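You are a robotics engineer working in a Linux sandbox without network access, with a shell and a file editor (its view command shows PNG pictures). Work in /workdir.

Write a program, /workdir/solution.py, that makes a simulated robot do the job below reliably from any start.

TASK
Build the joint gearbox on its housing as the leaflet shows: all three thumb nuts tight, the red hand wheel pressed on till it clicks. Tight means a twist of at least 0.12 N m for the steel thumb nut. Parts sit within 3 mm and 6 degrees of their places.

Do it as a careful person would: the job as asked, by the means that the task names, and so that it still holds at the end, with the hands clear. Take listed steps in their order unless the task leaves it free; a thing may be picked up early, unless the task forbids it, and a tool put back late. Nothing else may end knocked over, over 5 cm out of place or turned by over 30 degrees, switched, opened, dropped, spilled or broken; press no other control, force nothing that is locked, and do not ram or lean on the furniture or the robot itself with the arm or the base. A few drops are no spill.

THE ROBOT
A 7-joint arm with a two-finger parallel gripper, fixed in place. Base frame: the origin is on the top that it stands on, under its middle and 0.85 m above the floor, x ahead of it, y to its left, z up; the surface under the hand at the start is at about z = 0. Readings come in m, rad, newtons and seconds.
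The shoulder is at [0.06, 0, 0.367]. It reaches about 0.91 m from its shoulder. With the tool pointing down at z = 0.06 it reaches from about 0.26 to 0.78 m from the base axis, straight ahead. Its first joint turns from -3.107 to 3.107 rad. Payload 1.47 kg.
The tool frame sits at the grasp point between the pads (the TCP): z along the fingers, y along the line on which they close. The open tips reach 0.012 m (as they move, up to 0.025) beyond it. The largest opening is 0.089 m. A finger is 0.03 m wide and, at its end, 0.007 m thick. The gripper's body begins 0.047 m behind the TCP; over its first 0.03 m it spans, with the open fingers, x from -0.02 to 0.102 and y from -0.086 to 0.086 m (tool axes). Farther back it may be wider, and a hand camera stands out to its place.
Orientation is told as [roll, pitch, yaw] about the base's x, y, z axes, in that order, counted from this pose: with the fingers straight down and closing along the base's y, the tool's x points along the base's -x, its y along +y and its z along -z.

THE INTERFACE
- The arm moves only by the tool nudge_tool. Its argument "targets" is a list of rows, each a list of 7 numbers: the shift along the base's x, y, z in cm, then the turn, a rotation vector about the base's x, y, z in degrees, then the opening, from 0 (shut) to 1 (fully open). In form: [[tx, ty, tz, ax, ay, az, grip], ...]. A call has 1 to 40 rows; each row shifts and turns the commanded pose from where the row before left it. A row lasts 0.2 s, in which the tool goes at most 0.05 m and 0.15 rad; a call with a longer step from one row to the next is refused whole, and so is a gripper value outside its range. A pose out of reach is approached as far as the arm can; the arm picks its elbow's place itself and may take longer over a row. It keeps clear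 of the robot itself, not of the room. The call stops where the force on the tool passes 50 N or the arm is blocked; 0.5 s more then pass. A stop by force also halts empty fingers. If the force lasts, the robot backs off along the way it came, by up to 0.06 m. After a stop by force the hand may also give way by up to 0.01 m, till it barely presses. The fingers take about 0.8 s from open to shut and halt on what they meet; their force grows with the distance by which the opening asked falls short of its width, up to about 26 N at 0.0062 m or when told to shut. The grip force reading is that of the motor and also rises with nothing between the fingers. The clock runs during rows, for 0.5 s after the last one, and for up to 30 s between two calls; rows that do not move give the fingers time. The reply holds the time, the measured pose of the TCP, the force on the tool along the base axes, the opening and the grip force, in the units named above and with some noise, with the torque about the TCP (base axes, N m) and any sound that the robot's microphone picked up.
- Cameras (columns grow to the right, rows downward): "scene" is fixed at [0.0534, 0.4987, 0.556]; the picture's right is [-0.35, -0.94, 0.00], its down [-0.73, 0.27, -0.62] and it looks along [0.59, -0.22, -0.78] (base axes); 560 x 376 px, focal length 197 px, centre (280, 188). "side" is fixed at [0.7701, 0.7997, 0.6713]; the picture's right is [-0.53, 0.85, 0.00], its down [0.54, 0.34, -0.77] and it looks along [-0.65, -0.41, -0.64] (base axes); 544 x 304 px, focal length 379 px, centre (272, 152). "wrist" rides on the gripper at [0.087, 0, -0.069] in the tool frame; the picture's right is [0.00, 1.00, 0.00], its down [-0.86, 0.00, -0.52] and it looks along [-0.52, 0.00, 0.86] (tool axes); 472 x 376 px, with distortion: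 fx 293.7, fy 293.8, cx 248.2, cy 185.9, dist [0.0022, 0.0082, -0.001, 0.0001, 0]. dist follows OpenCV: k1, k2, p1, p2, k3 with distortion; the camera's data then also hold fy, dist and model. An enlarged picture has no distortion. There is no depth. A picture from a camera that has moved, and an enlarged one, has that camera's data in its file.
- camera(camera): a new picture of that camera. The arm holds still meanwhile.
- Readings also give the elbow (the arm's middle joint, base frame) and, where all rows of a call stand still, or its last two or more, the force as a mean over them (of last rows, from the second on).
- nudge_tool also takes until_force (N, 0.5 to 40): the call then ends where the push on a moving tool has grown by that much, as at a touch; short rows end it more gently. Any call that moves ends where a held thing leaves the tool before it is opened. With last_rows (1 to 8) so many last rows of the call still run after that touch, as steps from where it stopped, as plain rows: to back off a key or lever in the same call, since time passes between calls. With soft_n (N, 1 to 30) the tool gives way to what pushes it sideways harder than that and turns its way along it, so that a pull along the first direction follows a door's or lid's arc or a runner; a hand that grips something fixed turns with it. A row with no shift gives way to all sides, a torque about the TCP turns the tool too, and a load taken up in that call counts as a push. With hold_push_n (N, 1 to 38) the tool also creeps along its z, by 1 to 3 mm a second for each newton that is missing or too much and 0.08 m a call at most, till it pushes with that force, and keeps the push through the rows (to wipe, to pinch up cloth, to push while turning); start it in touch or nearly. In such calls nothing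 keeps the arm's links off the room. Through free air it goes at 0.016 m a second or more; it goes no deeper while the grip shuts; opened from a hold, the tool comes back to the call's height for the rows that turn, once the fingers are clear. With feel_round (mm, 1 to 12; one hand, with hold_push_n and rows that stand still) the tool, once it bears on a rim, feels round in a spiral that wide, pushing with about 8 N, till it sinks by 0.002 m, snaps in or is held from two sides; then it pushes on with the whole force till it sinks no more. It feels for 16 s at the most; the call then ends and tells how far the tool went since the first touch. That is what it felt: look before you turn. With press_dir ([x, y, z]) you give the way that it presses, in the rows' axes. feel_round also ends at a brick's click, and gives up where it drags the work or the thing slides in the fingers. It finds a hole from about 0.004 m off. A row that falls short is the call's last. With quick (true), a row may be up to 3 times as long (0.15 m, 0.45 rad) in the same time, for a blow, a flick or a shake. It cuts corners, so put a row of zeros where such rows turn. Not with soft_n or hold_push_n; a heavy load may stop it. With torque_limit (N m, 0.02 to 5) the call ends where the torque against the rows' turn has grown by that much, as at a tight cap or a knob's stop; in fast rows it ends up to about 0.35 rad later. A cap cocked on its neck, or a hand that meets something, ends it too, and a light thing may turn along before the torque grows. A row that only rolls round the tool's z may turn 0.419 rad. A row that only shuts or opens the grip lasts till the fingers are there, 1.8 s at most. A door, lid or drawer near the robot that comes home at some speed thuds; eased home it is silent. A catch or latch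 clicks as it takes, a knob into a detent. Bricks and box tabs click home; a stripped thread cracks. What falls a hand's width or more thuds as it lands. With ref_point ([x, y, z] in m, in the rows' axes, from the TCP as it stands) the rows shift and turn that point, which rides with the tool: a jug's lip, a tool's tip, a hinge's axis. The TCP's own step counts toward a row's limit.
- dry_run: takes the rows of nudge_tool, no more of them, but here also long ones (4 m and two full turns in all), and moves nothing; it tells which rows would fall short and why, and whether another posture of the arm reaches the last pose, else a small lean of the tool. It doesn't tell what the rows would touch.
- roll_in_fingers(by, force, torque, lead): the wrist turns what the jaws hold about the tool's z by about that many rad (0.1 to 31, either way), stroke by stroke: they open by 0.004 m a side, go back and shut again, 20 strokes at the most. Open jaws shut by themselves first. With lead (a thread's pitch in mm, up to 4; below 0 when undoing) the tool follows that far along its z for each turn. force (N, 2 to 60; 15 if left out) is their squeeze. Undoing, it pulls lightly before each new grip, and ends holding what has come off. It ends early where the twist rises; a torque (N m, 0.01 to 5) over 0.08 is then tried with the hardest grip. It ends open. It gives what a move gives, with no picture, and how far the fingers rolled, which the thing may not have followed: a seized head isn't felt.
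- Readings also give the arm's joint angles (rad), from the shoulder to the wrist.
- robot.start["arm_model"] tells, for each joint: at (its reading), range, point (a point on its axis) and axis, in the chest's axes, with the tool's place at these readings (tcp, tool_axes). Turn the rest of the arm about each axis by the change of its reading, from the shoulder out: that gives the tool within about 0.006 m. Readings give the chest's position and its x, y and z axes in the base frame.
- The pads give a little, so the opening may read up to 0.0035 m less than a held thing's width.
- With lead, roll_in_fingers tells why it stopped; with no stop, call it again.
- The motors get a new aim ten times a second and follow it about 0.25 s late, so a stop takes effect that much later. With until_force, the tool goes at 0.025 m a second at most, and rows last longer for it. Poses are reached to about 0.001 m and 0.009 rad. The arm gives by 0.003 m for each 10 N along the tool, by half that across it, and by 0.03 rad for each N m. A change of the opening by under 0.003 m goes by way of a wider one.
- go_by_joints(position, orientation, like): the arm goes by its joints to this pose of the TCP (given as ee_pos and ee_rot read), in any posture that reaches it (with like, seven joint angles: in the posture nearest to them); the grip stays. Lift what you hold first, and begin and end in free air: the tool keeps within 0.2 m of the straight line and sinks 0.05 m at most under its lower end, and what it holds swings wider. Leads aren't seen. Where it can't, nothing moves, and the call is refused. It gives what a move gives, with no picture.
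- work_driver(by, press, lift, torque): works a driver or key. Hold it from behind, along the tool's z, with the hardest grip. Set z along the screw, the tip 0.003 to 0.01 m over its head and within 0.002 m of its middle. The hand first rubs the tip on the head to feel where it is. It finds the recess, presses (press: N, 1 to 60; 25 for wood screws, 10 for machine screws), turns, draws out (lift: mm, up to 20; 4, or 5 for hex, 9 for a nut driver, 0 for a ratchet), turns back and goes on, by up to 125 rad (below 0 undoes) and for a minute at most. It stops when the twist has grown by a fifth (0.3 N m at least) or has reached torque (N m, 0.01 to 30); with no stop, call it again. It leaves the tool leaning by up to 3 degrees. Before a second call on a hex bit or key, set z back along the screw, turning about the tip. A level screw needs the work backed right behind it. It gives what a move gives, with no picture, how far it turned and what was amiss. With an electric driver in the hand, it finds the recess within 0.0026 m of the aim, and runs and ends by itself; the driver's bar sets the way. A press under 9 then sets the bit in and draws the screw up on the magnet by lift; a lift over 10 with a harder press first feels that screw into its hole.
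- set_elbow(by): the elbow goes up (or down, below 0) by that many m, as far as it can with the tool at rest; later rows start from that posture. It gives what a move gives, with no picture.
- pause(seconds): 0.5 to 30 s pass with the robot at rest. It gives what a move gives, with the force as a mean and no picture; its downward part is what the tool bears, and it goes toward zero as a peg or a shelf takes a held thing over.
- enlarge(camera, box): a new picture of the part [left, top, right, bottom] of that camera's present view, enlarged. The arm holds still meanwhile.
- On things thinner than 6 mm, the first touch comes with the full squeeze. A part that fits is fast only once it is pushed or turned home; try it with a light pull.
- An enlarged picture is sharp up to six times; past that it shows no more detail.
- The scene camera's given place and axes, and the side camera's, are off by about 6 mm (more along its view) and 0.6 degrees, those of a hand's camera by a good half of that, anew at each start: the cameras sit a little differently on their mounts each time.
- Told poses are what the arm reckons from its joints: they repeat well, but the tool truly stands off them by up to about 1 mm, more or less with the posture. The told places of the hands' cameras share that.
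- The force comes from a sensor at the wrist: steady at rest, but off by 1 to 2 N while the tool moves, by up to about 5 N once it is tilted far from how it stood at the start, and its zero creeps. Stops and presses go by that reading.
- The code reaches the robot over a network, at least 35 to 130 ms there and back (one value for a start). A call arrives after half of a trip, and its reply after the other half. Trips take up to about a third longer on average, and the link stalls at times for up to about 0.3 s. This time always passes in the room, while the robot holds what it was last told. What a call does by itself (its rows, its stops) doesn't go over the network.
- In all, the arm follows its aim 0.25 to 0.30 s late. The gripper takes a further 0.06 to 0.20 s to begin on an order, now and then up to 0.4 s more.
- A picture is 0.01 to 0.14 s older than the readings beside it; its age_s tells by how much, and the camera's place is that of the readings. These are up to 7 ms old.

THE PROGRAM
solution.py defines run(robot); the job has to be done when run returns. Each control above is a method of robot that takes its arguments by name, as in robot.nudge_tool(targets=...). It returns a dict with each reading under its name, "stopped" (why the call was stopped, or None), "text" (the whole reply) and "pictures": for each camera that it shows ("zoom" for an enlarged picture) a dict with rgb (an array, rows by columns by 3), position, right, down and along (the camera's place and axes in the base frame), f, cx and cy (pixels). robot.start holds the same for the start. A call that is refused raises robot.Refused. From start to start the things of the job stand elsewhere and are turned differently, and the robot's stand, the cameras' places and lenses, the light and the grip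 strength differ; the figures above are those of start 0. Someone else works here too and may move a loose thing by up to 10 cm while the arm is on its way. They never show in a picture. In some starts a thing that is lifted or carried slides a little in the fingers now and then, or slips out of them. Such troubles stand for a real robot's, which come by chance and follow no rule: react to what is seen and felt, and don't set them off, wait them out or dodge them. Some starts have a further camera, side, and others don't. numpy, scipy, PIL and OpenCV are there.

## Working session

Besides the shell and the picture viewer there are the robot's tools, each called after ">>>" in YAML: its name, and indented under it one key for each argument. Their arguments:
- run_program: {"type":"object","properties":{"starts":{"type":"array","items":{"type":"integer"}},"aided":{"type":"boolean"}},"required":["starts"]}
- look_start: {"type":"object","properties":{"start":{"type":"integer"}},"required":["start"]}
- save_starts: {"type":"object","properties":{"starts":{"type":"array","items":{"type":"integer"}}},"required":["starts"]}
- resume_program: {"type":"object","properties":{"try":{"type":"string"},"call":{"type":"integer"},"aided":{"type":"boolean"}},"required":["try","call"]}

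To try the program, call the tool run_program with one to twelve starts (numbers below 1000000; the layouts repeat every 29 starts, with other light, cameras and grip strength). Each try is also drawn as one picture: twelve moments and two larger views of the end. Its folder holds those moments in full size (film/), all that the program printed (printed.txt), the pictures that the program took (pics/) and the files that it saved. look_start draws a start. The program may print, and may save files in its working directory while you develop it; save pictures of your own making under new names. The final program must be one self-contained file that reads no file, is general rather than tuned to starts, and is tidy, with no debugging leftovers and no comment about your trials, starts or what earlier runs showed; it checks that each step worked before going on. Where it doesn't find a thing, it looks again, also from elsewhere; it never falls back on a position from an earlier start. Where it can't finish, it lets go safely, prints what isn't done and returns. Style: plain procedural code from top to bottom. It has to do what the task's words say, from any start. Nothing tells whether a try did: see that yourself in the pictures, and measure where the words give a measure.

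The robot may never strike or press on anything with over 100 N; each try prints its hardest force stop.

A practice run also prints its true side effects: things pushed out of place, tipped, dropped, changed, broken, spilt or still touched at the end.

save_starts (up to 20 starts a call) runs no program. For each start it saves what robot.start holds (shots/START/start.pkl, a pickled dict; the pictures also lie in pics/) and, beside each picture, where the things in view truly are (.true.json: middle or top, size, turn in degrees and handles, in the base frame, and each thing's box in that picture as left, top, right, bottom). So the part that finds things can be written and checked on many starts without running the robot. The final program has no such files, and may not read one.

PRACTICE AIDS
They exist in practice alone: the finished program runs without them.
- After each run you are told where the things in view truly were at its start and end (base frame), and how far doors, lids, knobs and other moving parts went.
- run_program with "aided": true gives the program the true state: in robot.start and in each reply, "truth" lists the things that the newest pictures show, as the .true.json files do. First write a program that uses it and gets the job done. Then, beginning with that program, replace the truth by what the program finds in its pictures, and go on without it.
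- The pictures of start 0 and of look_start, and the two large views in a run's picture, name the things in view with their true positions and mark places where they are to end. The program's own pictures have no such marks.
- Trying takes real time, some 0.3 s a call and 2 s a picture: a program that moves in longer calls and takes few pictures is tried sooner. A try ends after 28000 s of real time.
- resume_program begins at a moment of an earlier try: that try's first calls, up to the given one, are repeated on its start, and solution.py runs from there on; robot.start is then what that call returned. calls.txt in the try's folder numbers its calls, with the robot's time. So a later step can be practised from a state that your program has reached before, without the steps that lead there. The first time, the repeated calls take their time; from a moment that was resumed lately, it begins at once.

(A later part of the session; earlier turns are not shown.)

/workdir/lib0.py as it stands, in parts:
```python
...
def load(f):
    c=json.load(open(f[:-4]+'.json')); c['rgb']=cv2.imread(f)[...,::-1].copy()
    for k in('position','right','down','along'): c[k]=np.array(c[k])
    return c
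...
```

View /tmp/m.png

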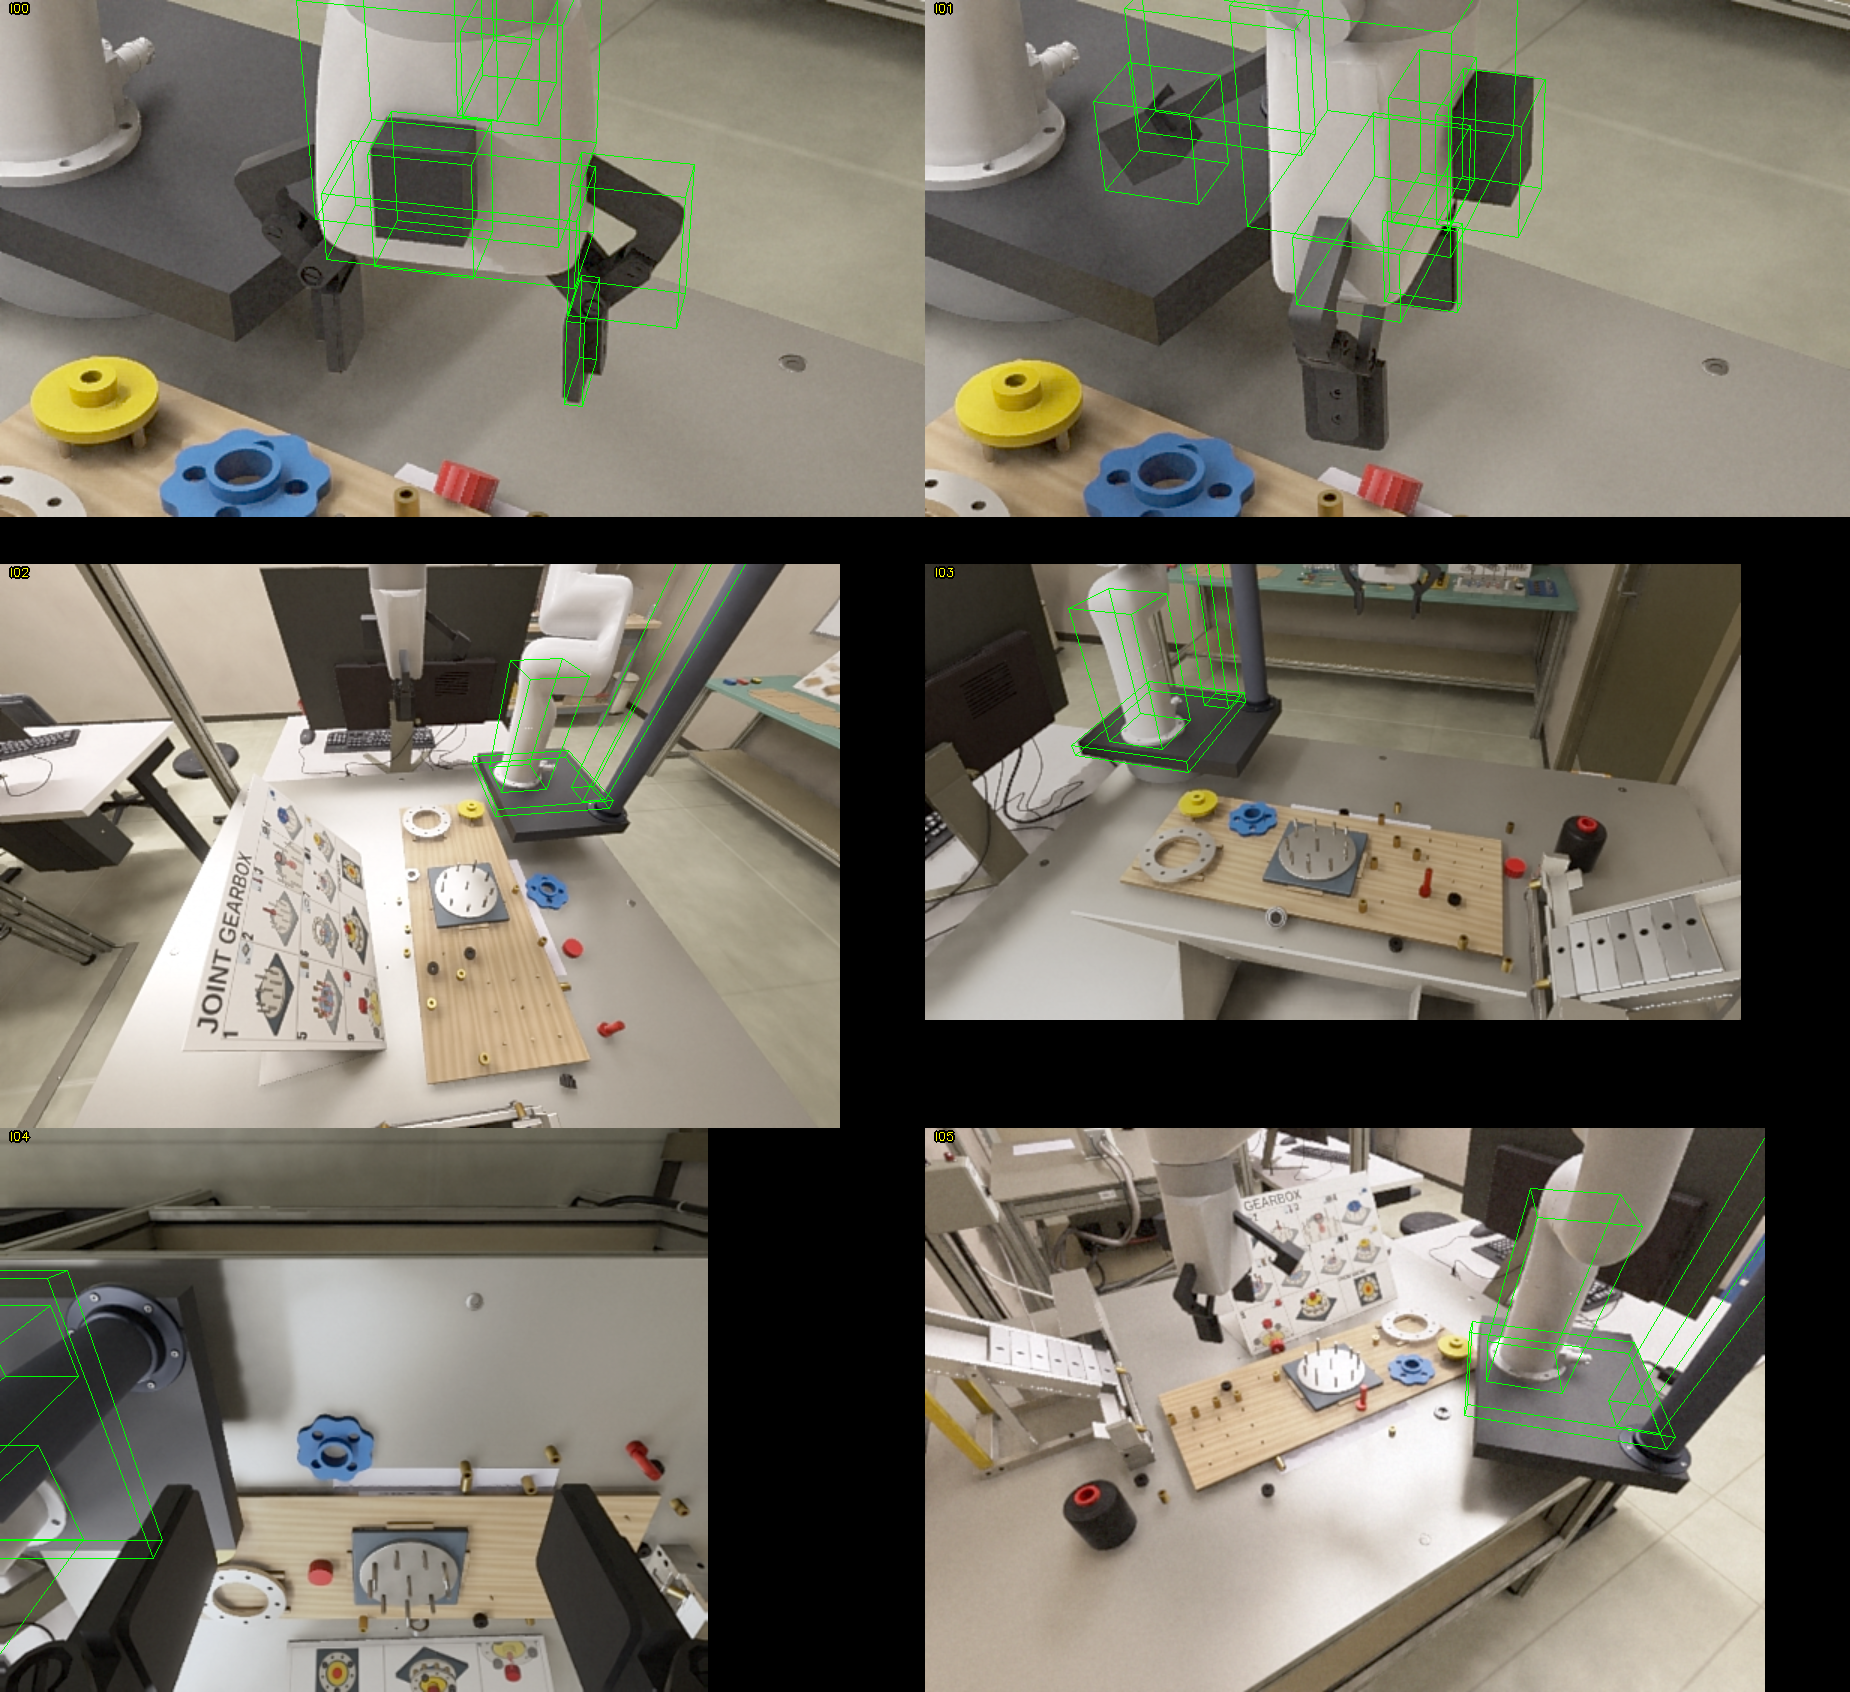

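```bash
cd /workdir && ls && ls dev runs && wc -l dev/*.py && nproc && free -g
```

```text
dev
lib0.py
mont.py
pics
runs
shots
solution.py
start0
dev:
a_core.py
base0.py
c_pics.py
cal007.pkl
d_fit.py
t_calib.py
x_collect.py

runs:
003_start0
004_start0
005_start0
006_start0
006_start2
006_start4
007_start0
007_start15
007_start2
007_start3
007_start6
  138 dev/a_core.py
   37 dev/base0.py
   79 dev/c_pics.py
  119 dev/d_fit.py
   52 dev/t_calib.py
   47 dev/x_collect.py
  472 total
2
               total        used        free      shared  buff/cache   available
Mem:               3           0           3           0           0           3
Swap:              0           0           0
```

```bash
cd /workdir && cat dev/a_core.py dev/c_pics.py dev/d_fit.py
```

```text
"""Builds the joint gearbox on its housing, in the order of the leaflet.

Lengths are in metres, angles in radians. A pose is a 4 x 4 matrix; a part's own frame has its origin in the middle
of its underside and z along its axis.
"""
import cv2
import numpy as np
from scipy import ndimage
from scipy.spatial import cKDTree
from scipy.spatial.transform import Rotation

MM = 0.001
DEG = np.pi / 180
X, Y, Z = np.eye(3)
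TOOL_DOWN = np.diag([-1.0, 1.0, -1.0])
FULL_OPENING = 88.9 * MM

arm = {}    # the robot, its model and its latest readings
world = {}  # what has been seen: board, housing, loose parts, built parts, other things


# ---------------------------------------------------------------- geometry

def unit(v):
    return v / np.maximum(np.linalg.norm(v, axis=-1, keepdims=True), 1e-12)


def turn(rotvec):
    return Rotation.from_rotvec(rotvec).as_matrix()


def rotvec_of(matrix):
    return Rotation.from_matrix(matrix).as_rotvec()


def pose(position=(0, 0, 0), axes=np.eye(3)):
    result = np.eye(4)
    result[:3, :3], result[:3, 3] = axes, position
    return result


def spun(angle):
    return pose(axes=turn(Z * angle))


def shifted(frame, shift):
    return pose(frame[:3, 3] + shift, frame[:3, :3])


def inverse(frame):
    return pose(-frame[:3, :3].T @ frame[:3, 3], frame[:3, :3].T)


def apply(frame, points):
    return np.asarray(points) @ frame[:3, :3].T + frame[:3, 3]


def angle_between(a, b):
    return np.arccos(np.clip(unit(a) @ unit(b), -1, 1))


def turn_onto(a, b):
    """The smallest rotation that takes direction a to direction b."""
    axis = np.cross(a, b)
    if np.linalg.norm(axis) < 1e-9:
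        axis = np.cross(a, X if abs(unit(a)[0]) < 0.9 else Y)
    return turn(unit(axis) * angle_between(a, b))


def heading(frame):
    return np.arctan2(frame[1, 0], frame[0, 0])


def radial(angles):
    return np.stack([np.cos(angles), np.sin(angles), np.zeros_like(angles)], -1)


def around(count):
    return np.arange(count) * 2 * np.pi / count


def grid(*axes):
    return np.stack(np.meshgrid(*axes, indexing="ij"), -1)


# ---------------------------------------------------------------- kinematics

def forward(joints):
    """Tool poses, joint points and joint axes for an array of postures."""
    model = arm["model"]
    joints = np.atleast_2d(joints)
    axes_now = np.tile(np.eye(3), (len(joints), 1, 1))
    origin = np.tile(arm["chest"], (len(joints), 1))
    points, axes = [], []
    for k in range(7):
        point, axis = np.array(model["point"][k]), unit(np.array(model["axis"][k]))
        points.append(axes_now @ point + origin)
        axes.append(axes_now @ axis)
        cross = np.cross(np.eye(3), axis)
        change = (joints[:, k] - model["at"][k])[:, None, None]
        axes_now = axes_now @ (np.eye(3) + np.sin(change) * cross + (1 - np.cos(change)) * (cross @ cross))
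        origin = points[-1] - axes_now @ point
    tool = np.tile(np.eye(4), (len(joints), 1, 1))
    tool[:, :3, :3] = axes_now @ np.array(model["tool_axes"]).T
    tool[:, :3, 3] = axes_now @ np.array(model["tcp"]) + origin
    return tool, np.stack(points, 1), np.stack(axes, 1)


def solve_joints(tools, seeds, rounds=25):
    """Postures near the seeds that reach the tool poses with the elbow kept upright, and which of them do."""
    joints = np.array(seeds, float)
    low, high = np.array(arm["model"]["range"]).T + [[0.12], [-0.12]]
    low[3], low[6], high[6] = 0.65, -np.inf, np.inf
    free = [0, 1, 3, 4, 5, 6]
    for _ in range(rounds):
        now, points, axes = forward(joints)
        error = np.hstack([tools[:, :3, 3] - now[:, :3, 3],
                           0.3 * rotvec_of(tools[:, :3, :3] @ now[:, :3, :3].transpose(0, 2, 1))])
        rates = np.concatenate([np.cross(axes, now[:, None, :3, 3] - points), 0.3 * axes], 2)[:, free]
        step = np.linalg.solve(rates @ rates.transpose(0, 2, 1) + 1e-4 * np.eye(6), rates @ error[..., None])[..., 0]
        joints[:, free] += step / np.maximum(1, np.abs(step).max(1, keepdims=True) / 0.4)
        joints = np.clip(joints, low, high)
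    return joints, np.linalg.norm(error, axis=1) < 0.5 * MM


def postures(tools):
    """The usual posture for each tool pose, and whether it exists."""
    tools = np.asarray(tools)
    wrist = tools[:, :3, 3] - 0.25 * tools[:, :3, 2] - arm["chest"]
    seeds = np.tile([0, 0.4, 0, 1.9, 0, 0.85, 0.0], (len(tools), 1))
    seeds[:, 0] = np.arctan2(wrist[:, 1], wrist[:, 0])
    rest = forward(seeds)[0][:, :3, :3].transpose(0, 2, 1) @ tools[:, :3, :3]
    seeds[:, 6] = np.arctan2(rest[:, 1, 0] - rest[:, 0, 1], rest[:, 0, 0] + rest[:, 1, 1])
    joints, reached = solve_joints(tools, seeds)
    joints[:, 6] = (joints[:, 6] + np.pi) % (2 * np.pi) - np.pi
    return joints, reached & (np.abs(joints[:, 6]) < arm["model"]["range"][6][1] - 0.15)


# ---------------------------------------------------------------- pictures

def as_view(picture, correction=np.eye(4)):
    """A picture as a pinhole view: its pixels, the camera's pose and its lens."""
    rgb = picture["rgb"]
    centre = np.array([picture["cx"], picture["cy"]]) - 0.5
    if picture.get("dist") is not None:
        lens = np.array([[picture["f"], 0, centre[0]], [0, picture["fy"], centre[1]], [0, 0, 1]])
        pinhole = np.array([[picture["f"], 0, centre[0]], [0, picture["f"], centre[1]], [0, 0, 1]])
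        maps = cv2.initUndistortRectifyMap(lens, np.array(picture["dist"], float), None, pinhole,
                                           rgb.shape[1::-1], cv2.CV_32FC1)
        rgb = cv2.remap(rgb, *maps, cv2.INTER_CUBIC, borderMode=cv2.BORDER_REPLICATE)
    axes = turn(rotvec_of(np.column_stack([picture["right"], picture["down"], picture["along"]])))
    return {"rgb": rgb, "camera": pose(picture["position"], axes) @ correction, "f": picture["f"], "centre": centre}


def project(view, points):
    """Pixel places (column, row) and depths of points."""
    local = (np.asarray(points) - view["camera"][:3, 3]) @ view["camera"][:3, :3]
    depth = np.maximum(local[..., 2], 1e-4)
    return view["centre"] + view["f"] * local[..., :2] / depth[..., None], depth


def rays(view, pixels):
    """Directions through pixels, scaled to a depth of one."""
    flat = (np.asarray(pixels) - view["centre"]) / view["f"]
    return np.concatenate([flat, np.ones_like(flat[..., :1])], -1) @ view["camera"][:3, :3].T


def on_level(view, pixels, height):
    eye, ray = view["camera"][:3, 3], rays(view, pixels)
    return eye + ray * ((height - eye[2]) / np.minimum(ray[..., 2:], -1e-6))


def in_picture(view, pixels, border=0):
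    return ((pixels >= border) & (pixels <= np.array(view["rgb"].shape[1::-1]) - 1 - border)).all(-1)


def sample(image, pixels):
    """The image's values at a two-dimensional array of pixel places."""
    pixels = np.clip(pixels, -1e4, 1e4).astype(np.float32)
    return cv2.remap(image, pixels[..., 0], pixels[..., 1], cv2.INTER_LINEAR, borderMode=cv2.BORDER_REPLICATE)


def log_colours(rgb):
    return np.log(rgb.astype(np.float32) + 8)


def spot_board(view):
    """The rough pose of the board, by its wood and the housing in its middle, and how well that matches."""
    step = 5 * MM
    places = grid(np.arange(-0.9, 1.3, step), np.arange(-1.2, 1.2, step), [0.025])[:, :, 0]
    pixels = project(view, places)[0]
    seen = in_picture(view, pixels)
    colours = sample(log_colours(view["rgb"]), pixels)
    warmth = colours[..., 0] - colours[..., 2]
    warmth = np.clip(warmth - np.median(warmth[seen]), -0.3, 0.35) * seen
    light = (colours[..., 0] - np.median(colours[seen][:, 0])) * seen

    def likeness(image, template, floor):
        template = (template - template.mean()) / template.std() / template.size
        spread = cv2.blur(image * image, template.shape) - cv2.blur(image, template.shape) ** 2
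        return cv2.filter2D(image, -1, template.astype(np.float32)) / np.sqrt(np.abs(spread) + floor ** 2)

    best = (-1, None)
    offsets = np.arange(-72, 73) * step
    for angle in np.arange(0, 180, 3) * DEG:
        local = np.abs(grid(offsets, offsets, [0])[:, :, 0] @ turn(Z * angle))
        board = (local[..., :2] < BOARD_HALF).all(-1) * 1.0
        plate = (local[..., :2] < PLATE_HALF).all(-1) * 1.0
        floor = (np.linalg.norm(local, axis=-1) < FLOOR_RADIUS) * 1.0
        score = (likeness(warmth, board - 2 * plate + floor, 0.03)
                 + likeness(light, (floor - plate)[53:-53, 53:-53], 0.1)) / 2
        spot = np.unravel_index(score.argmax(), score.shape)
        if score[spot] > best[0]:
            best = (score[spot], pose(places[spot] * [1, 1, 0], turn(Z * angle)))
    return best


# ---------------------------------------------------------------- fitting outlines to pictures

def line(start, end, count):
    """Points along a straight edge, each with the edge's direction."""
    points = np.linspace(start, end, count)
    return np.hstack([points, np.tile(unit(points[-1] - points[0]), (count, 1))])


def behind_rounds(rounds, points, eye):
    """Which points are hidden from the eye by upright cylinders (x, y, radius, bottom, top)."""
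    x, y, radius, bottom, top = (np.asarray(rounds) + [0, 0, -0.1 * MM, 0.1 * MM, -0.1 * MM]).T[:, :, None]
    ray = eye - points + 1e-9
    dx, dy = points[:, 0] - x, points[:, 1] - y
    flat = ray[:, 0] ** 2 + ray[:, 1] ** 2
    middle = -(dx * ray[:, 0] + dy * ray[:, 1]) / flat
    half = np.sqrt(np.maximum(middle ** 2 - (dx ** 2 + dy ** 2 - radius ** 2) / flat, 0))
    ends = np.sort([(bottom - points[:, 2]) / ray[:, 2], (top - points[:, 2]) / ray[:, 2]], axis=0)
    return (np.minimum(middle + half, ends[1]) > np.maximum(np.maximum(middle - half, ends[0]), 0)).any(0)


def behind_boxes(boxes, frame, points, eye):
    """Which points are hidden from the eye by boxes (lowest corner, highest corner) given in a frame."""
    points, eye = apply(inverse(frame), points), apply(inverse(frame), eye)
    ends = (np.asarray(boxes)[:, :, None] - points) / (eye - points + 1e-9)
    return (np.minimum(ends.max(1).min(-1), 0.8) > np.maximum(ends.min(1).max(-1), 0.002)).any(0)


def rim(x, y, radius, height, count):
    """Points round a rim, each with the rim's direction. The disc's rim is lobed."""
    angles = around(count)
    if radius == DISC_RADIUS:
        radius = (radius + np.cos(8 * np.outer(angles, [1, 2, 3])) @ DISC_LOBES)[:, None]
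    points = radius * radial(angles) + [x, y, height]
    return np.hstack([points, unit(np.roll(points, -1, 0) - np.roll(points, 1, 0))])


def outline(shape, eye):
    """The edges of a shape that show from the eye, all in the shape's frame."""
    edges = []
    for x, y, radius, bottom, top in shape["rounds"]:
        count = int(np.clip(radius * 5000, 16, 128))
        for height, facing in ((bottom, eye[2] < bottom), (top, eye[2] > top)):
            edge = rim(x, y, radius, height, count)
            edges.append(edge[facing | ((np.cross(edge[:, 3:], Z) * (eye - edge[:, :3])).sum(1) > 0)])
        away = np.hypot(eye[0] - x, eye[1] - y)
        if away > 1.2 * radius and radius != DISC_RADIUS:
            sides = np.arctan2(eye[1] - y, eye[0] - x) + np.arccos(radius / away) * np.array([1, -1])
            count = 2 + int((top - bottom) * 800 * away / np.linalg.norm(eye))
            for side in radius * radial(sides) + [x, y, 0]:
                edges.append(line(side + Z * (bottom + MM), side + Z * (top - MM), count))
    for x, y, radius, height in shape["mouths"]:
        edges.append(rim(x, y, radius, height, int(np.clip(radius * 5000, 20, 96))))
    edges = np.vstack(edges)
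    return edges[~behind_rounds(shape["rounds"], edges[:, :3], eye)]


def edge_pixels(view, frame, edges):
    """Where a frame's edges fall in a view: their points, pixels, normals in the picture and depths."""
    points = apply(frame, edges[:, :3])
    pixels, depth = project(view, points)
    along = unit(project(view, apply(frame, edges[:, :3] + 1e-5 * edges[:, 3:]))[0] - pixels)
    keep = in_picture(view, pixels, 3)
    return points[keep], pixels[keep], (along[:, ::-1] * [1, -1])[keep], depth[keep]


def nearest_edges(view, pixels, normals, reach):
    """How many pixels along each normal the likeliest edge lies, and how sure that edge is (0 to 1)."""
    if "tones" not in view:
        view["tones"] = np.sqrt(cv2.GaussianBlur(view["rgb"].astype(np.float32), (0, 0), 0.7) + 4)
    steps = np.arange(-np.ceil(reach) - 1, np.ceil(reach) + 1.1, 0.5)
    places = pixels[:, None] + steps[:, None] * normals[:, None]
    sideways = normals[:, None, ::-1] * [1, -1]
    profile = sum(sample(view["tones"], places + k * sideways) for k in (-1.5, 0, 1.5)) / 3
    slope = np.linalg.norm(np.gradient(profile, 0.5, axis=1), axis=2)
    before, here, after = slope[:, :-2], slope[:, 1:-1], slope[:, 2:]
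    merit = np.sqrt(here) * np.exp(-0.7 * (steps[1:-1] / reach) ** 2) * ((here >= before) & (here > after))
    best = np.arange(len(pixels)), merit.argmax(1)
    fine = (before - after)[best] / np.minimum((before + after - 2 * here)[best], -1e-6) / 4
    sure = np.clip((here[best] - 0.12) / 0.4, 0, 1) * (merit[best] > 0)
    return steps[1:-1][best[1]] + np.clip(fine, -0.5, 0.5), sure


def fit(edges_of, frame, views, reaches, slack, slack_axes=np.eye(3), pivot=(0, 0, 0)):
    """Moves a frame till its edges lie on those in the views. Returns it and the share of its edges that are met.

    The search narrows through the reaches. Slack is how far the frame may be expected to shift along, and to turn
    about, each of the slack axes."""
    first = frame
    weights = np.kron(np.eye(2), slack_axes.T) / np.array(slack)[:, None]
    met = []
    for reach in reaches:
        middle = apply(frame, pivot)
        rates, misses, trust, limits, met = [], [], [], [], []
        for view in views:
            points, pixels, normals, depth = edge_pixels(view, frame, edges_of(frame, view))
            if len(points) < 5:
                continue
            pixel = depth.mean() / view["f"]
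            offset, sure = nearest_edges(view, pixels, normals, max(reach / pixel, 2))
            lean = ((pixels - view["centre"]) * normals).sum(1) / view["f"]
            across = np.column_stack([normals, -lean]) @ view["camera"][:3, :3].T
            rates.append(np.hstack([across, np.cross(points - middle, across)]))
            misses.append(offset * depth / view["f"])
            trust.append(sure)
            limits.append(np.full(len(points), max(reach / 3, 0.7 * pixel)))
            met.append(np.sqrt(sure) * np.exp(-(misses[-1] / max(0.6 * MM, 1.5 * pixel)) ** 2))
        if not rates:
            return frame, 0.0
        rates, misses, trust, limits = (np.concatenate(v) for v in (rates, misses, trust, limits))
        strayed = np.r_[middle - apply(first, pivot), rotvec_of(frame[:3, :3] @ first[:3, :3].T)]
        step = np.zeros(6)
        for widen in (3, 1.5, 1, 1):
            weight = trust / (1 + ((misses - rates @ step) / (widen * limits)) ** 2) ** 2 / (0.4 * MM) ** 2
            step = np.linalg.solve(rates.T * weight @ rates + weights.T @ weights,
                                   rates.T @ (weight * misses) - weights.T @ weights @ strayed)
        frame = pose(middle + step[:3], turn(step[3:])) @ shifted(frame, -middle)
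    return frame, float(np.concatenate(met).mean())
```

```bash
cd /workdir && cat dev/t_calib.py dev/x_collect.py
```

```text
import pickle,sys
from scipy.optimize import least_squares
from scipy.sparse import lil_matrix
np.set_printoptions(suppress=True,linewidth=200,precision=2)
BOARD_HALF=np.array([.32,.128]); PLATE_HALF=0.07; FLOOR_RADIUS=0.064; DISC_RADIUS=-1
CAMERA = pose([0.0866, 0, -0.0696], np.column_stack([Y, [-0.8556, 0, -0.5176], [-0.5176, 0, 0.8556]]))
def tip(w): return np.sqrt(0.055**2-(0.035465-(FULL_OPENING-w)/2)**2)-0.030039
def fedges(w,p):
    padx,padz,bodyx,thick,topz,g,toe,toe2,dz=p*MM
    E=[];t=tip(w)+dz*(w-0.02)/0.07
    for s in(-1,1):
        y=s*(w/2+g); yo=s*(w/2+thick)
        E+=[line([9*MM,y+s*toe2,t-padz],[-9*MM,y,t-padz],14),line([-padx,y,t-8*MM],[-padx,y+s*toe,t-34*MM],14),line([bodyx,yo,t-6*MM],[bodyx,yo,t-15*MM],12),line([14.5*MM,y+s*2.8*MM,t-topz],[14.5*MM,y+s*5.2*MM,t-topz],8)]
    return np.vstack(E)
def draw(v,frame,E,sc=1):
    im=cv2.resize(v['rgb'][...,::-1],None,fx=sc,fy=sc,interpolation=cv2.INTER_CUBIC)
    for p in (edge_pixels(v,frame,E)[1]+.5)*sc-.5: cv2.circle(im,(int(p[0]*8),int(p[1]*8)),6,(0,255,0),-1,cv2.LINE_AA,3)
    return im
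def hshape(p):
    R,fz,pr,ph,sh,ch,r,cr,fr,half,pz=p*MM
    rounds=[(0,0,fr,fz-0.003,fz)]; mouths=[]
    for k,(x,y,_) in enumerate(R*radial(around(9))):
        if k%3: rounds.append((x,y,r,fz,fz+ph-MM)); mouths.append((x,y,r-MM,fz+ph))
        else: rounds+=[(x,y,r,fz,fz+0.024),(x,y,2.8*MM,fz+0.024,fz+sh-MM)]; mouths.append((x,y,2*MM,fz+sh))
    rounds.append((0,0,cr,fz,fz+ch-MM)); mouths.append((0,0,cr-MM*.7,fz+ch))
    return dict(rounds=rounds,mouths=mouths)
def hedges(p,f,v):
    return outline(hshape(p),apply(inverse(f),v['camera'][:3,3]))
def shapefit(build,x0,reaches,prior=None):
    """build(x)-> list of (view, frame, edges)"""
    x=np.array(x0,float)
    for reach in reaches:
        obs=[]
        for v,f,E in build(x):
            P,px,n,d=edge_pixels(v,f,E); o,s=nearest_edges(v,px,n,max(2,reach*v['f']/d.mean()))
            obs.append((px,n,o*d/v['f']/MM,s,d/v['f']/MM))
        J=[]
        for k in range(len(x)):
            y=x.copy(); y[k]+=1e-3; col=[]
            for (v,f,E),(px,n,o,s,sc) in zip(build(y),obs):
                q=edge_pixels(v,f,E)[1]
                if len(q)!=len(px): q=q[cKDTree(q).query(px)[1]]
                c=((q-px)*n).sum(1)*sc/1e-3; col.append(c*(np.abs(c)<10))
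            J.append(np.concatenate(col))
        J=np.array(J).T; r=np.concatenate([o[2] for o in obs]); s=np.concatenate([o[3] for o in obs]); st=np.zeros(len(x))
        W=np.diag(np.full(len(x),1e-2) if prior is None else prior)
        for i in range(5):
            w=s/(1+((r-J@st)/max(reach/MM/2,0.25))**2)**2; st=np.linalg.solve(J.T*w@J+W,J.T@(w*r)-W@(x-x0))
        x+=st
    print('median miss',np.median(np.abs(r[s>.5])).round(3))
    return x
def P6(x): return pose(x[:3]*MM,turn(x[3:6]*DEG))
import pickle, time
BOARD_HALF=np.array([.32,.128]); PLATE_HALF=0.075; FLOOR_RADIUS=0.064
CAMERA = pose([0.0866, 0, -0.0696], np.column_stack([Y, [-0.8556, 0, -0.5176], [-0.5176, 0, 0.8556]]))
def note(r):
    arm["tool"] = pose(r["ee_pos"], Rotation.from_euler("xyz", r["ee_rot"]).as_matrix() @ TOOL_DOWN)
    arm["joints"] = np.array(r["joint angles"]); arm["width"] = r["grip_width"]; arm['r']=r
    return r
def by_joints(T,q):
    t=time.time(); c=arm['r']['clock']; d=np.abs(q-arm['joints']).max()
    try:
        r=note(arm['robot'].go_by_joints(position=T[:3,3].tolist(),orientation=Rotation.from_matrix(T[:3,:3]@TOOL_DOWN).as_euler('xyz').tolist(),like=q.tolist()))
    except arm['robot'].Refused as e:
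        print('refused',e,q.round(2)); return False
    print('gbj dq %.2f sim %.1f real %.1f'%(d,r['clock']-c,time.time()-t),q.round(2),(arm['joints']-q).round(2),((arm['tool']-T)[:3,3]*1e3).round(1),r['stopped'])
    return True
def zoom(P,size):
    cam=arm['tool']@CAMERA; v={'camera':cam,'f':293.7,'centre':np.array([248.2,185.9])}
    uv,d=project(v,P); h=np.clip(size*293.7/d/2,376/12,187); w=h*472/376
    uv=np.clip(uv,[w,h],[472-w,376-h])
    return arm['robot'].enlarge(camera='wrist',box=np.clip(np.r_[uv-[w,h],uv+[w,h]],0,[472,376]*2).tolist())['pictures']['zoom']
def look(P,d,dist,rolls):
    T=np.array([pose(P-unit(d)*dist,turn_onto(Z,d)@turn(Z*a))@inverse(CAMERA) for a in around(24)])
    q,ok=postures(T); ok&=(T[:,2,2]<-0.7)&(T[:,2,3]>0.11)&(q[:,3]<2.85)
    if not ok.any(): print('no view'); return False
    c=np.abs(q-arm['joints']).sum(1) if rolls is None else np.abs(q[:,6]-rolls)
    i=np.argmin(c+1e3*~ok); return by_joints(T[i],q[i])
def run(robot):
    arm.update(robot=robot,model=robot.start['arm_model'],chest=np.array(robot.start['chest position'])); note(robot.start)
    sc,B=spot_board(as_view(robot.start['pictures']['scene']))
    C=B[:3,3]+[0,0,0.045]; D=[]
    still=lambda g:note(robot.nudge_tool(targets=[[0]*6+[g]]))
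    def snap(tag,P,size): D.append((tag,zoom(P,size),arm['tool'].copy(),arm['joints'].copy(),arm['width']))
    look(C+[0,0.15,0],-Z,0.3,-1.5)
    for g in (1,0.6,0.25):
        still(g); still(g)
        for s in (-1,1): snap(('finger',g,s),apply(arm['tool'],[0,s*(g*0.0444+0.002),0.002+0.014*(1-g)]),0.05)
    still(1)
    for j7 in (-2.7,-1.6,-0.5,0.5,1.6,2.7):
        if look(C,-Z,0.22,j7): still(1); snap(('housing',),C,0.17)
    for yaw in around(8)[::-1]+1.3:
        T=pose(C+[0,0,0.10],turn(Z*yaw)@TOOL_DOWN); T=T@pose([-0.02,0,0]); q,ok=postures([T])
        if ok[0] and by_joints(T,q[0]): still(1); snap(('housing',),C,0.14)
    for name,P,size in (('disc',C+[-0.068,-0.145,-0.015],0.11),('ring',C+[0.055,-0.235,-0.015],0.15),('flange',C+[-0.07,-0.255,-0.005],0.09),('pegs',C+[0,0.2,-0.025],0.27)):
        for d in ([0,0,-1.],[-0.7,0,-1],[0,-0.8,-1],[-0.8,-0.9,-1]):
            if name=='pegs' and d[0]: d=[0.8,0,-1]
            if look(P,np.array(d),0.25,None): still(1); snap((name,),P,size)
    pickle.dump(D,open('calib.pkl','wb'))
```

```bash
cd /workdir && cat lib0.py mont.py && ls shots/0 shots/0/pics && python3 -c "
import json;d=json.load(open('shots/0/pics/000_scene.true.json'));print(json.dumps(d)[:2500])"
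```

```text
import numpy as np,cv2,json,pickle,glob
def proj(c,P):
    P=np.asarray(P,float); d=P-np.asarray(c['position'])
    z=d@np.asarray(c['along']); x=d@np.asarray(c['right'])/z; y=d@np.asarray(c['down'])/z
    if c.get('dist') is not None:
        k1,k2,p1,p2,k3=c['dist']; r2=x*x+y*y; g=1+k1*r2+k2*r2*r2+k3*r2**3
        x,y=x*g+2*p1*x*y+p2*(r2+2*x*x), y*g+p1*(r2+2*y*y)+2*p2*x*y
    return np.stack([c['cx']+c['f']*x,c['cy']+c.get('fy',c['f'])*y],-1)
def load(f):
    c=json.load(open(f[:-4]+'.json')); c['rgb']=cv2.imread(f)[...,::-1].copy()
    for k in('position','right','down','along'): c[k]=np.array(c[k])
    return c
def ortho(c,x0,x1,y0,y1,z,res):
    xs=np.arange(x1,x0,-res); ys=np.arange(y1,y0,-res)
    X,Y=np.meshgrid(xs,ys,indexing='ij')
    uv=proj(c,np.stack([X,Y,X*0+z],-1)).astype(np.float32)-0.5
    return cv2.remap(c['rgb'],uv[...,0],uv[...,1],cv2.INTER_CUBIC)
import sys,cv2,numpy as np
# mont.py out cols scale files...
out=sys.argv[1]; cols=int(sys.argv[2]); sc=float(sys.argv[3]); fs=sys.argv[4:]
ims=[cv2.imread(f) for f in fs]
ims=[cv2.resize(i,None,fx=sc,fy=sc,interpolation=cv2.INTER_CUBIC if sc>1 else cv2.INTER_AREA) for i in ims]
h=max(i.shape[0] for i in ims); w=max(i.shape[1] for i in ims)
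rows=(len(ims)+cols-1)//cols
M=np.zeros((rows*h,cols*w,3),np.uint8)
for k,i in enumerate(ims):
    r,c=divmod(k,cols); M[r*h:r*h+i.shape[0],c*w:c*w+i.shape[1]]=i
    p=fs[k].split('/'); t=(p[-3][:14]+' ' if len(p)>2 else '')+p[-1][:-4]
    cv2.putText(M,t,(c*w+3,r*h+12),0,0.4,(0,0,0),3);cv2.putText(M,t,(c*w+3,r*h+12),0,0.4,(0,255,255),1)
cv2.imwrite(out,M)
shots/0:
pics
start.pkl

shots/0/pics:
000_scene.json
000_scene.png
000_scene.true.json
000_side.json
000_side.png
000_side.true.json
000_wrist.json
000_wrist.png
000_wrist.true.json
{"time_s": 0.0, "things": [{"name": "red cam shaft", "centre": [0.388, 0.296, 0.045], "size": [0.02, 0.02, 0.053], "yaw": -44.0, "tilt": 0, "foot_top_z": [0.018, 0.071], "box": [299, 186, 306, 199]}, {"name": "ball bearing", "centre": [0.283, 0.294, 0.024], "size": [0.032, 0.031, 0.012], "yaw": 93.0, "tilt": 0, "foot_top_z": [0.018, 0.03], "box": [312, 216, 324, 228]}, {"name": "brass roller", "centre": [0.121, 0.697, 0.01], "size": [0.014, 0.013, 0.02], "yaw": -115.0, "tilt": 0, "foot_top_z": [0.0, 0.02], "box": [175, 344, 185, 353]}, {"name": "brass roller", "centre": [0.345, 0.567, 0.028], "size": [0.014, 0.013, 0.02], "yaw": -163.0, "tilt": 0, "foot_top_z": [0.018, 0.038], "box": [218, 229, 225, 236]}, {"name": "brass roller", "centre": [0.087, 0.552, 0.01], "size": [0.014, 0.013, 0.02], "yaw": -173.0, "tilt": 0, "foot_top_z": [0.0, 0.02], "box": [248, 333, 255, 342]}, {"name": "brass roller", "centre": [0.237, 0.543, 0.028], "size": [0.014, 0.013, 0.02], "yaw": 63.0, "tilt": 0, "foot_top_z": [0.018, 0.038], "box": [235, 262, 242, 270]}, {"name": "brass roller", "centre": [0.115, 0.652, 0.01], "size": [0.014, 0.013, 0.02], "yaw": 97.0, "tilt": 0, "foot_top_z": [0.0, 0.02], "box": [198, 338, 207, 347]}, {"name": "brass roller", "centre":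 [0.169, 0.355, 0.028], "size": [0.014, 0.013, 0.02], "yaw": -169.0, "tilt": 0, "foot_top_z": [0.018, 0.038], "box": [314, 262, 320, 270]}, {"name": "brass roller", "centre": [0.16, 0.713, 0.028], "size": [0.014, 0.013, 0.02], "yaw": 23.0, "tilt": 0, "foot_top_z": [0.018, 0.038], "box": [162, 326, 173, 334]}, {"name": "brass roller", "centre": [0.132, 0.416, 0.01], "size": [0.014, 0.013, 0.02], "yaw": 150.0, "tilt": 0, "foot_top_z": [0.0, 0.02], "box": [297, 288, 304, 296]}, {"name": "brass roller", "centre": [0.378, 0.492, 0.028], "size": [0.014, 0.013, 0.02], "yaw": -43.0, "tilt": 0, "foot_top_z": [0.018, 0.038], "box": [242, 212, 247, 219]}, {"name": "blue lobed disc", "centre": [0.197, 0.265, 0.028], "size": [0.09, 0.09, 0.02], "yaw": -70.0, "tilt": 0, "foot_top_z": [0.018, 0.038], "box": [324, 229, 359, 263]}, {"name": "cover ring", "centre": [0.32, 0.175, 0.03], "size": [0.128, 0.128, 0.008], "yaw": -90.0, "tilt": 0, "foot_top_z": [0.026, 0.034], "box": [326, 184, 367, 218]}, {"name": "yellow output flange", "centre": [0.195, 0.155, 0.037], "size": [0.072, 0.07, 0.038], "yaw": -90.0, "tilt": 0, "foot_top_z": [0.018, 0.056], "box": [364, 218, 392, 244]}, {"name": "steel thumb nut", "centre": [0.318, 0.737, 0.01], "s
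```

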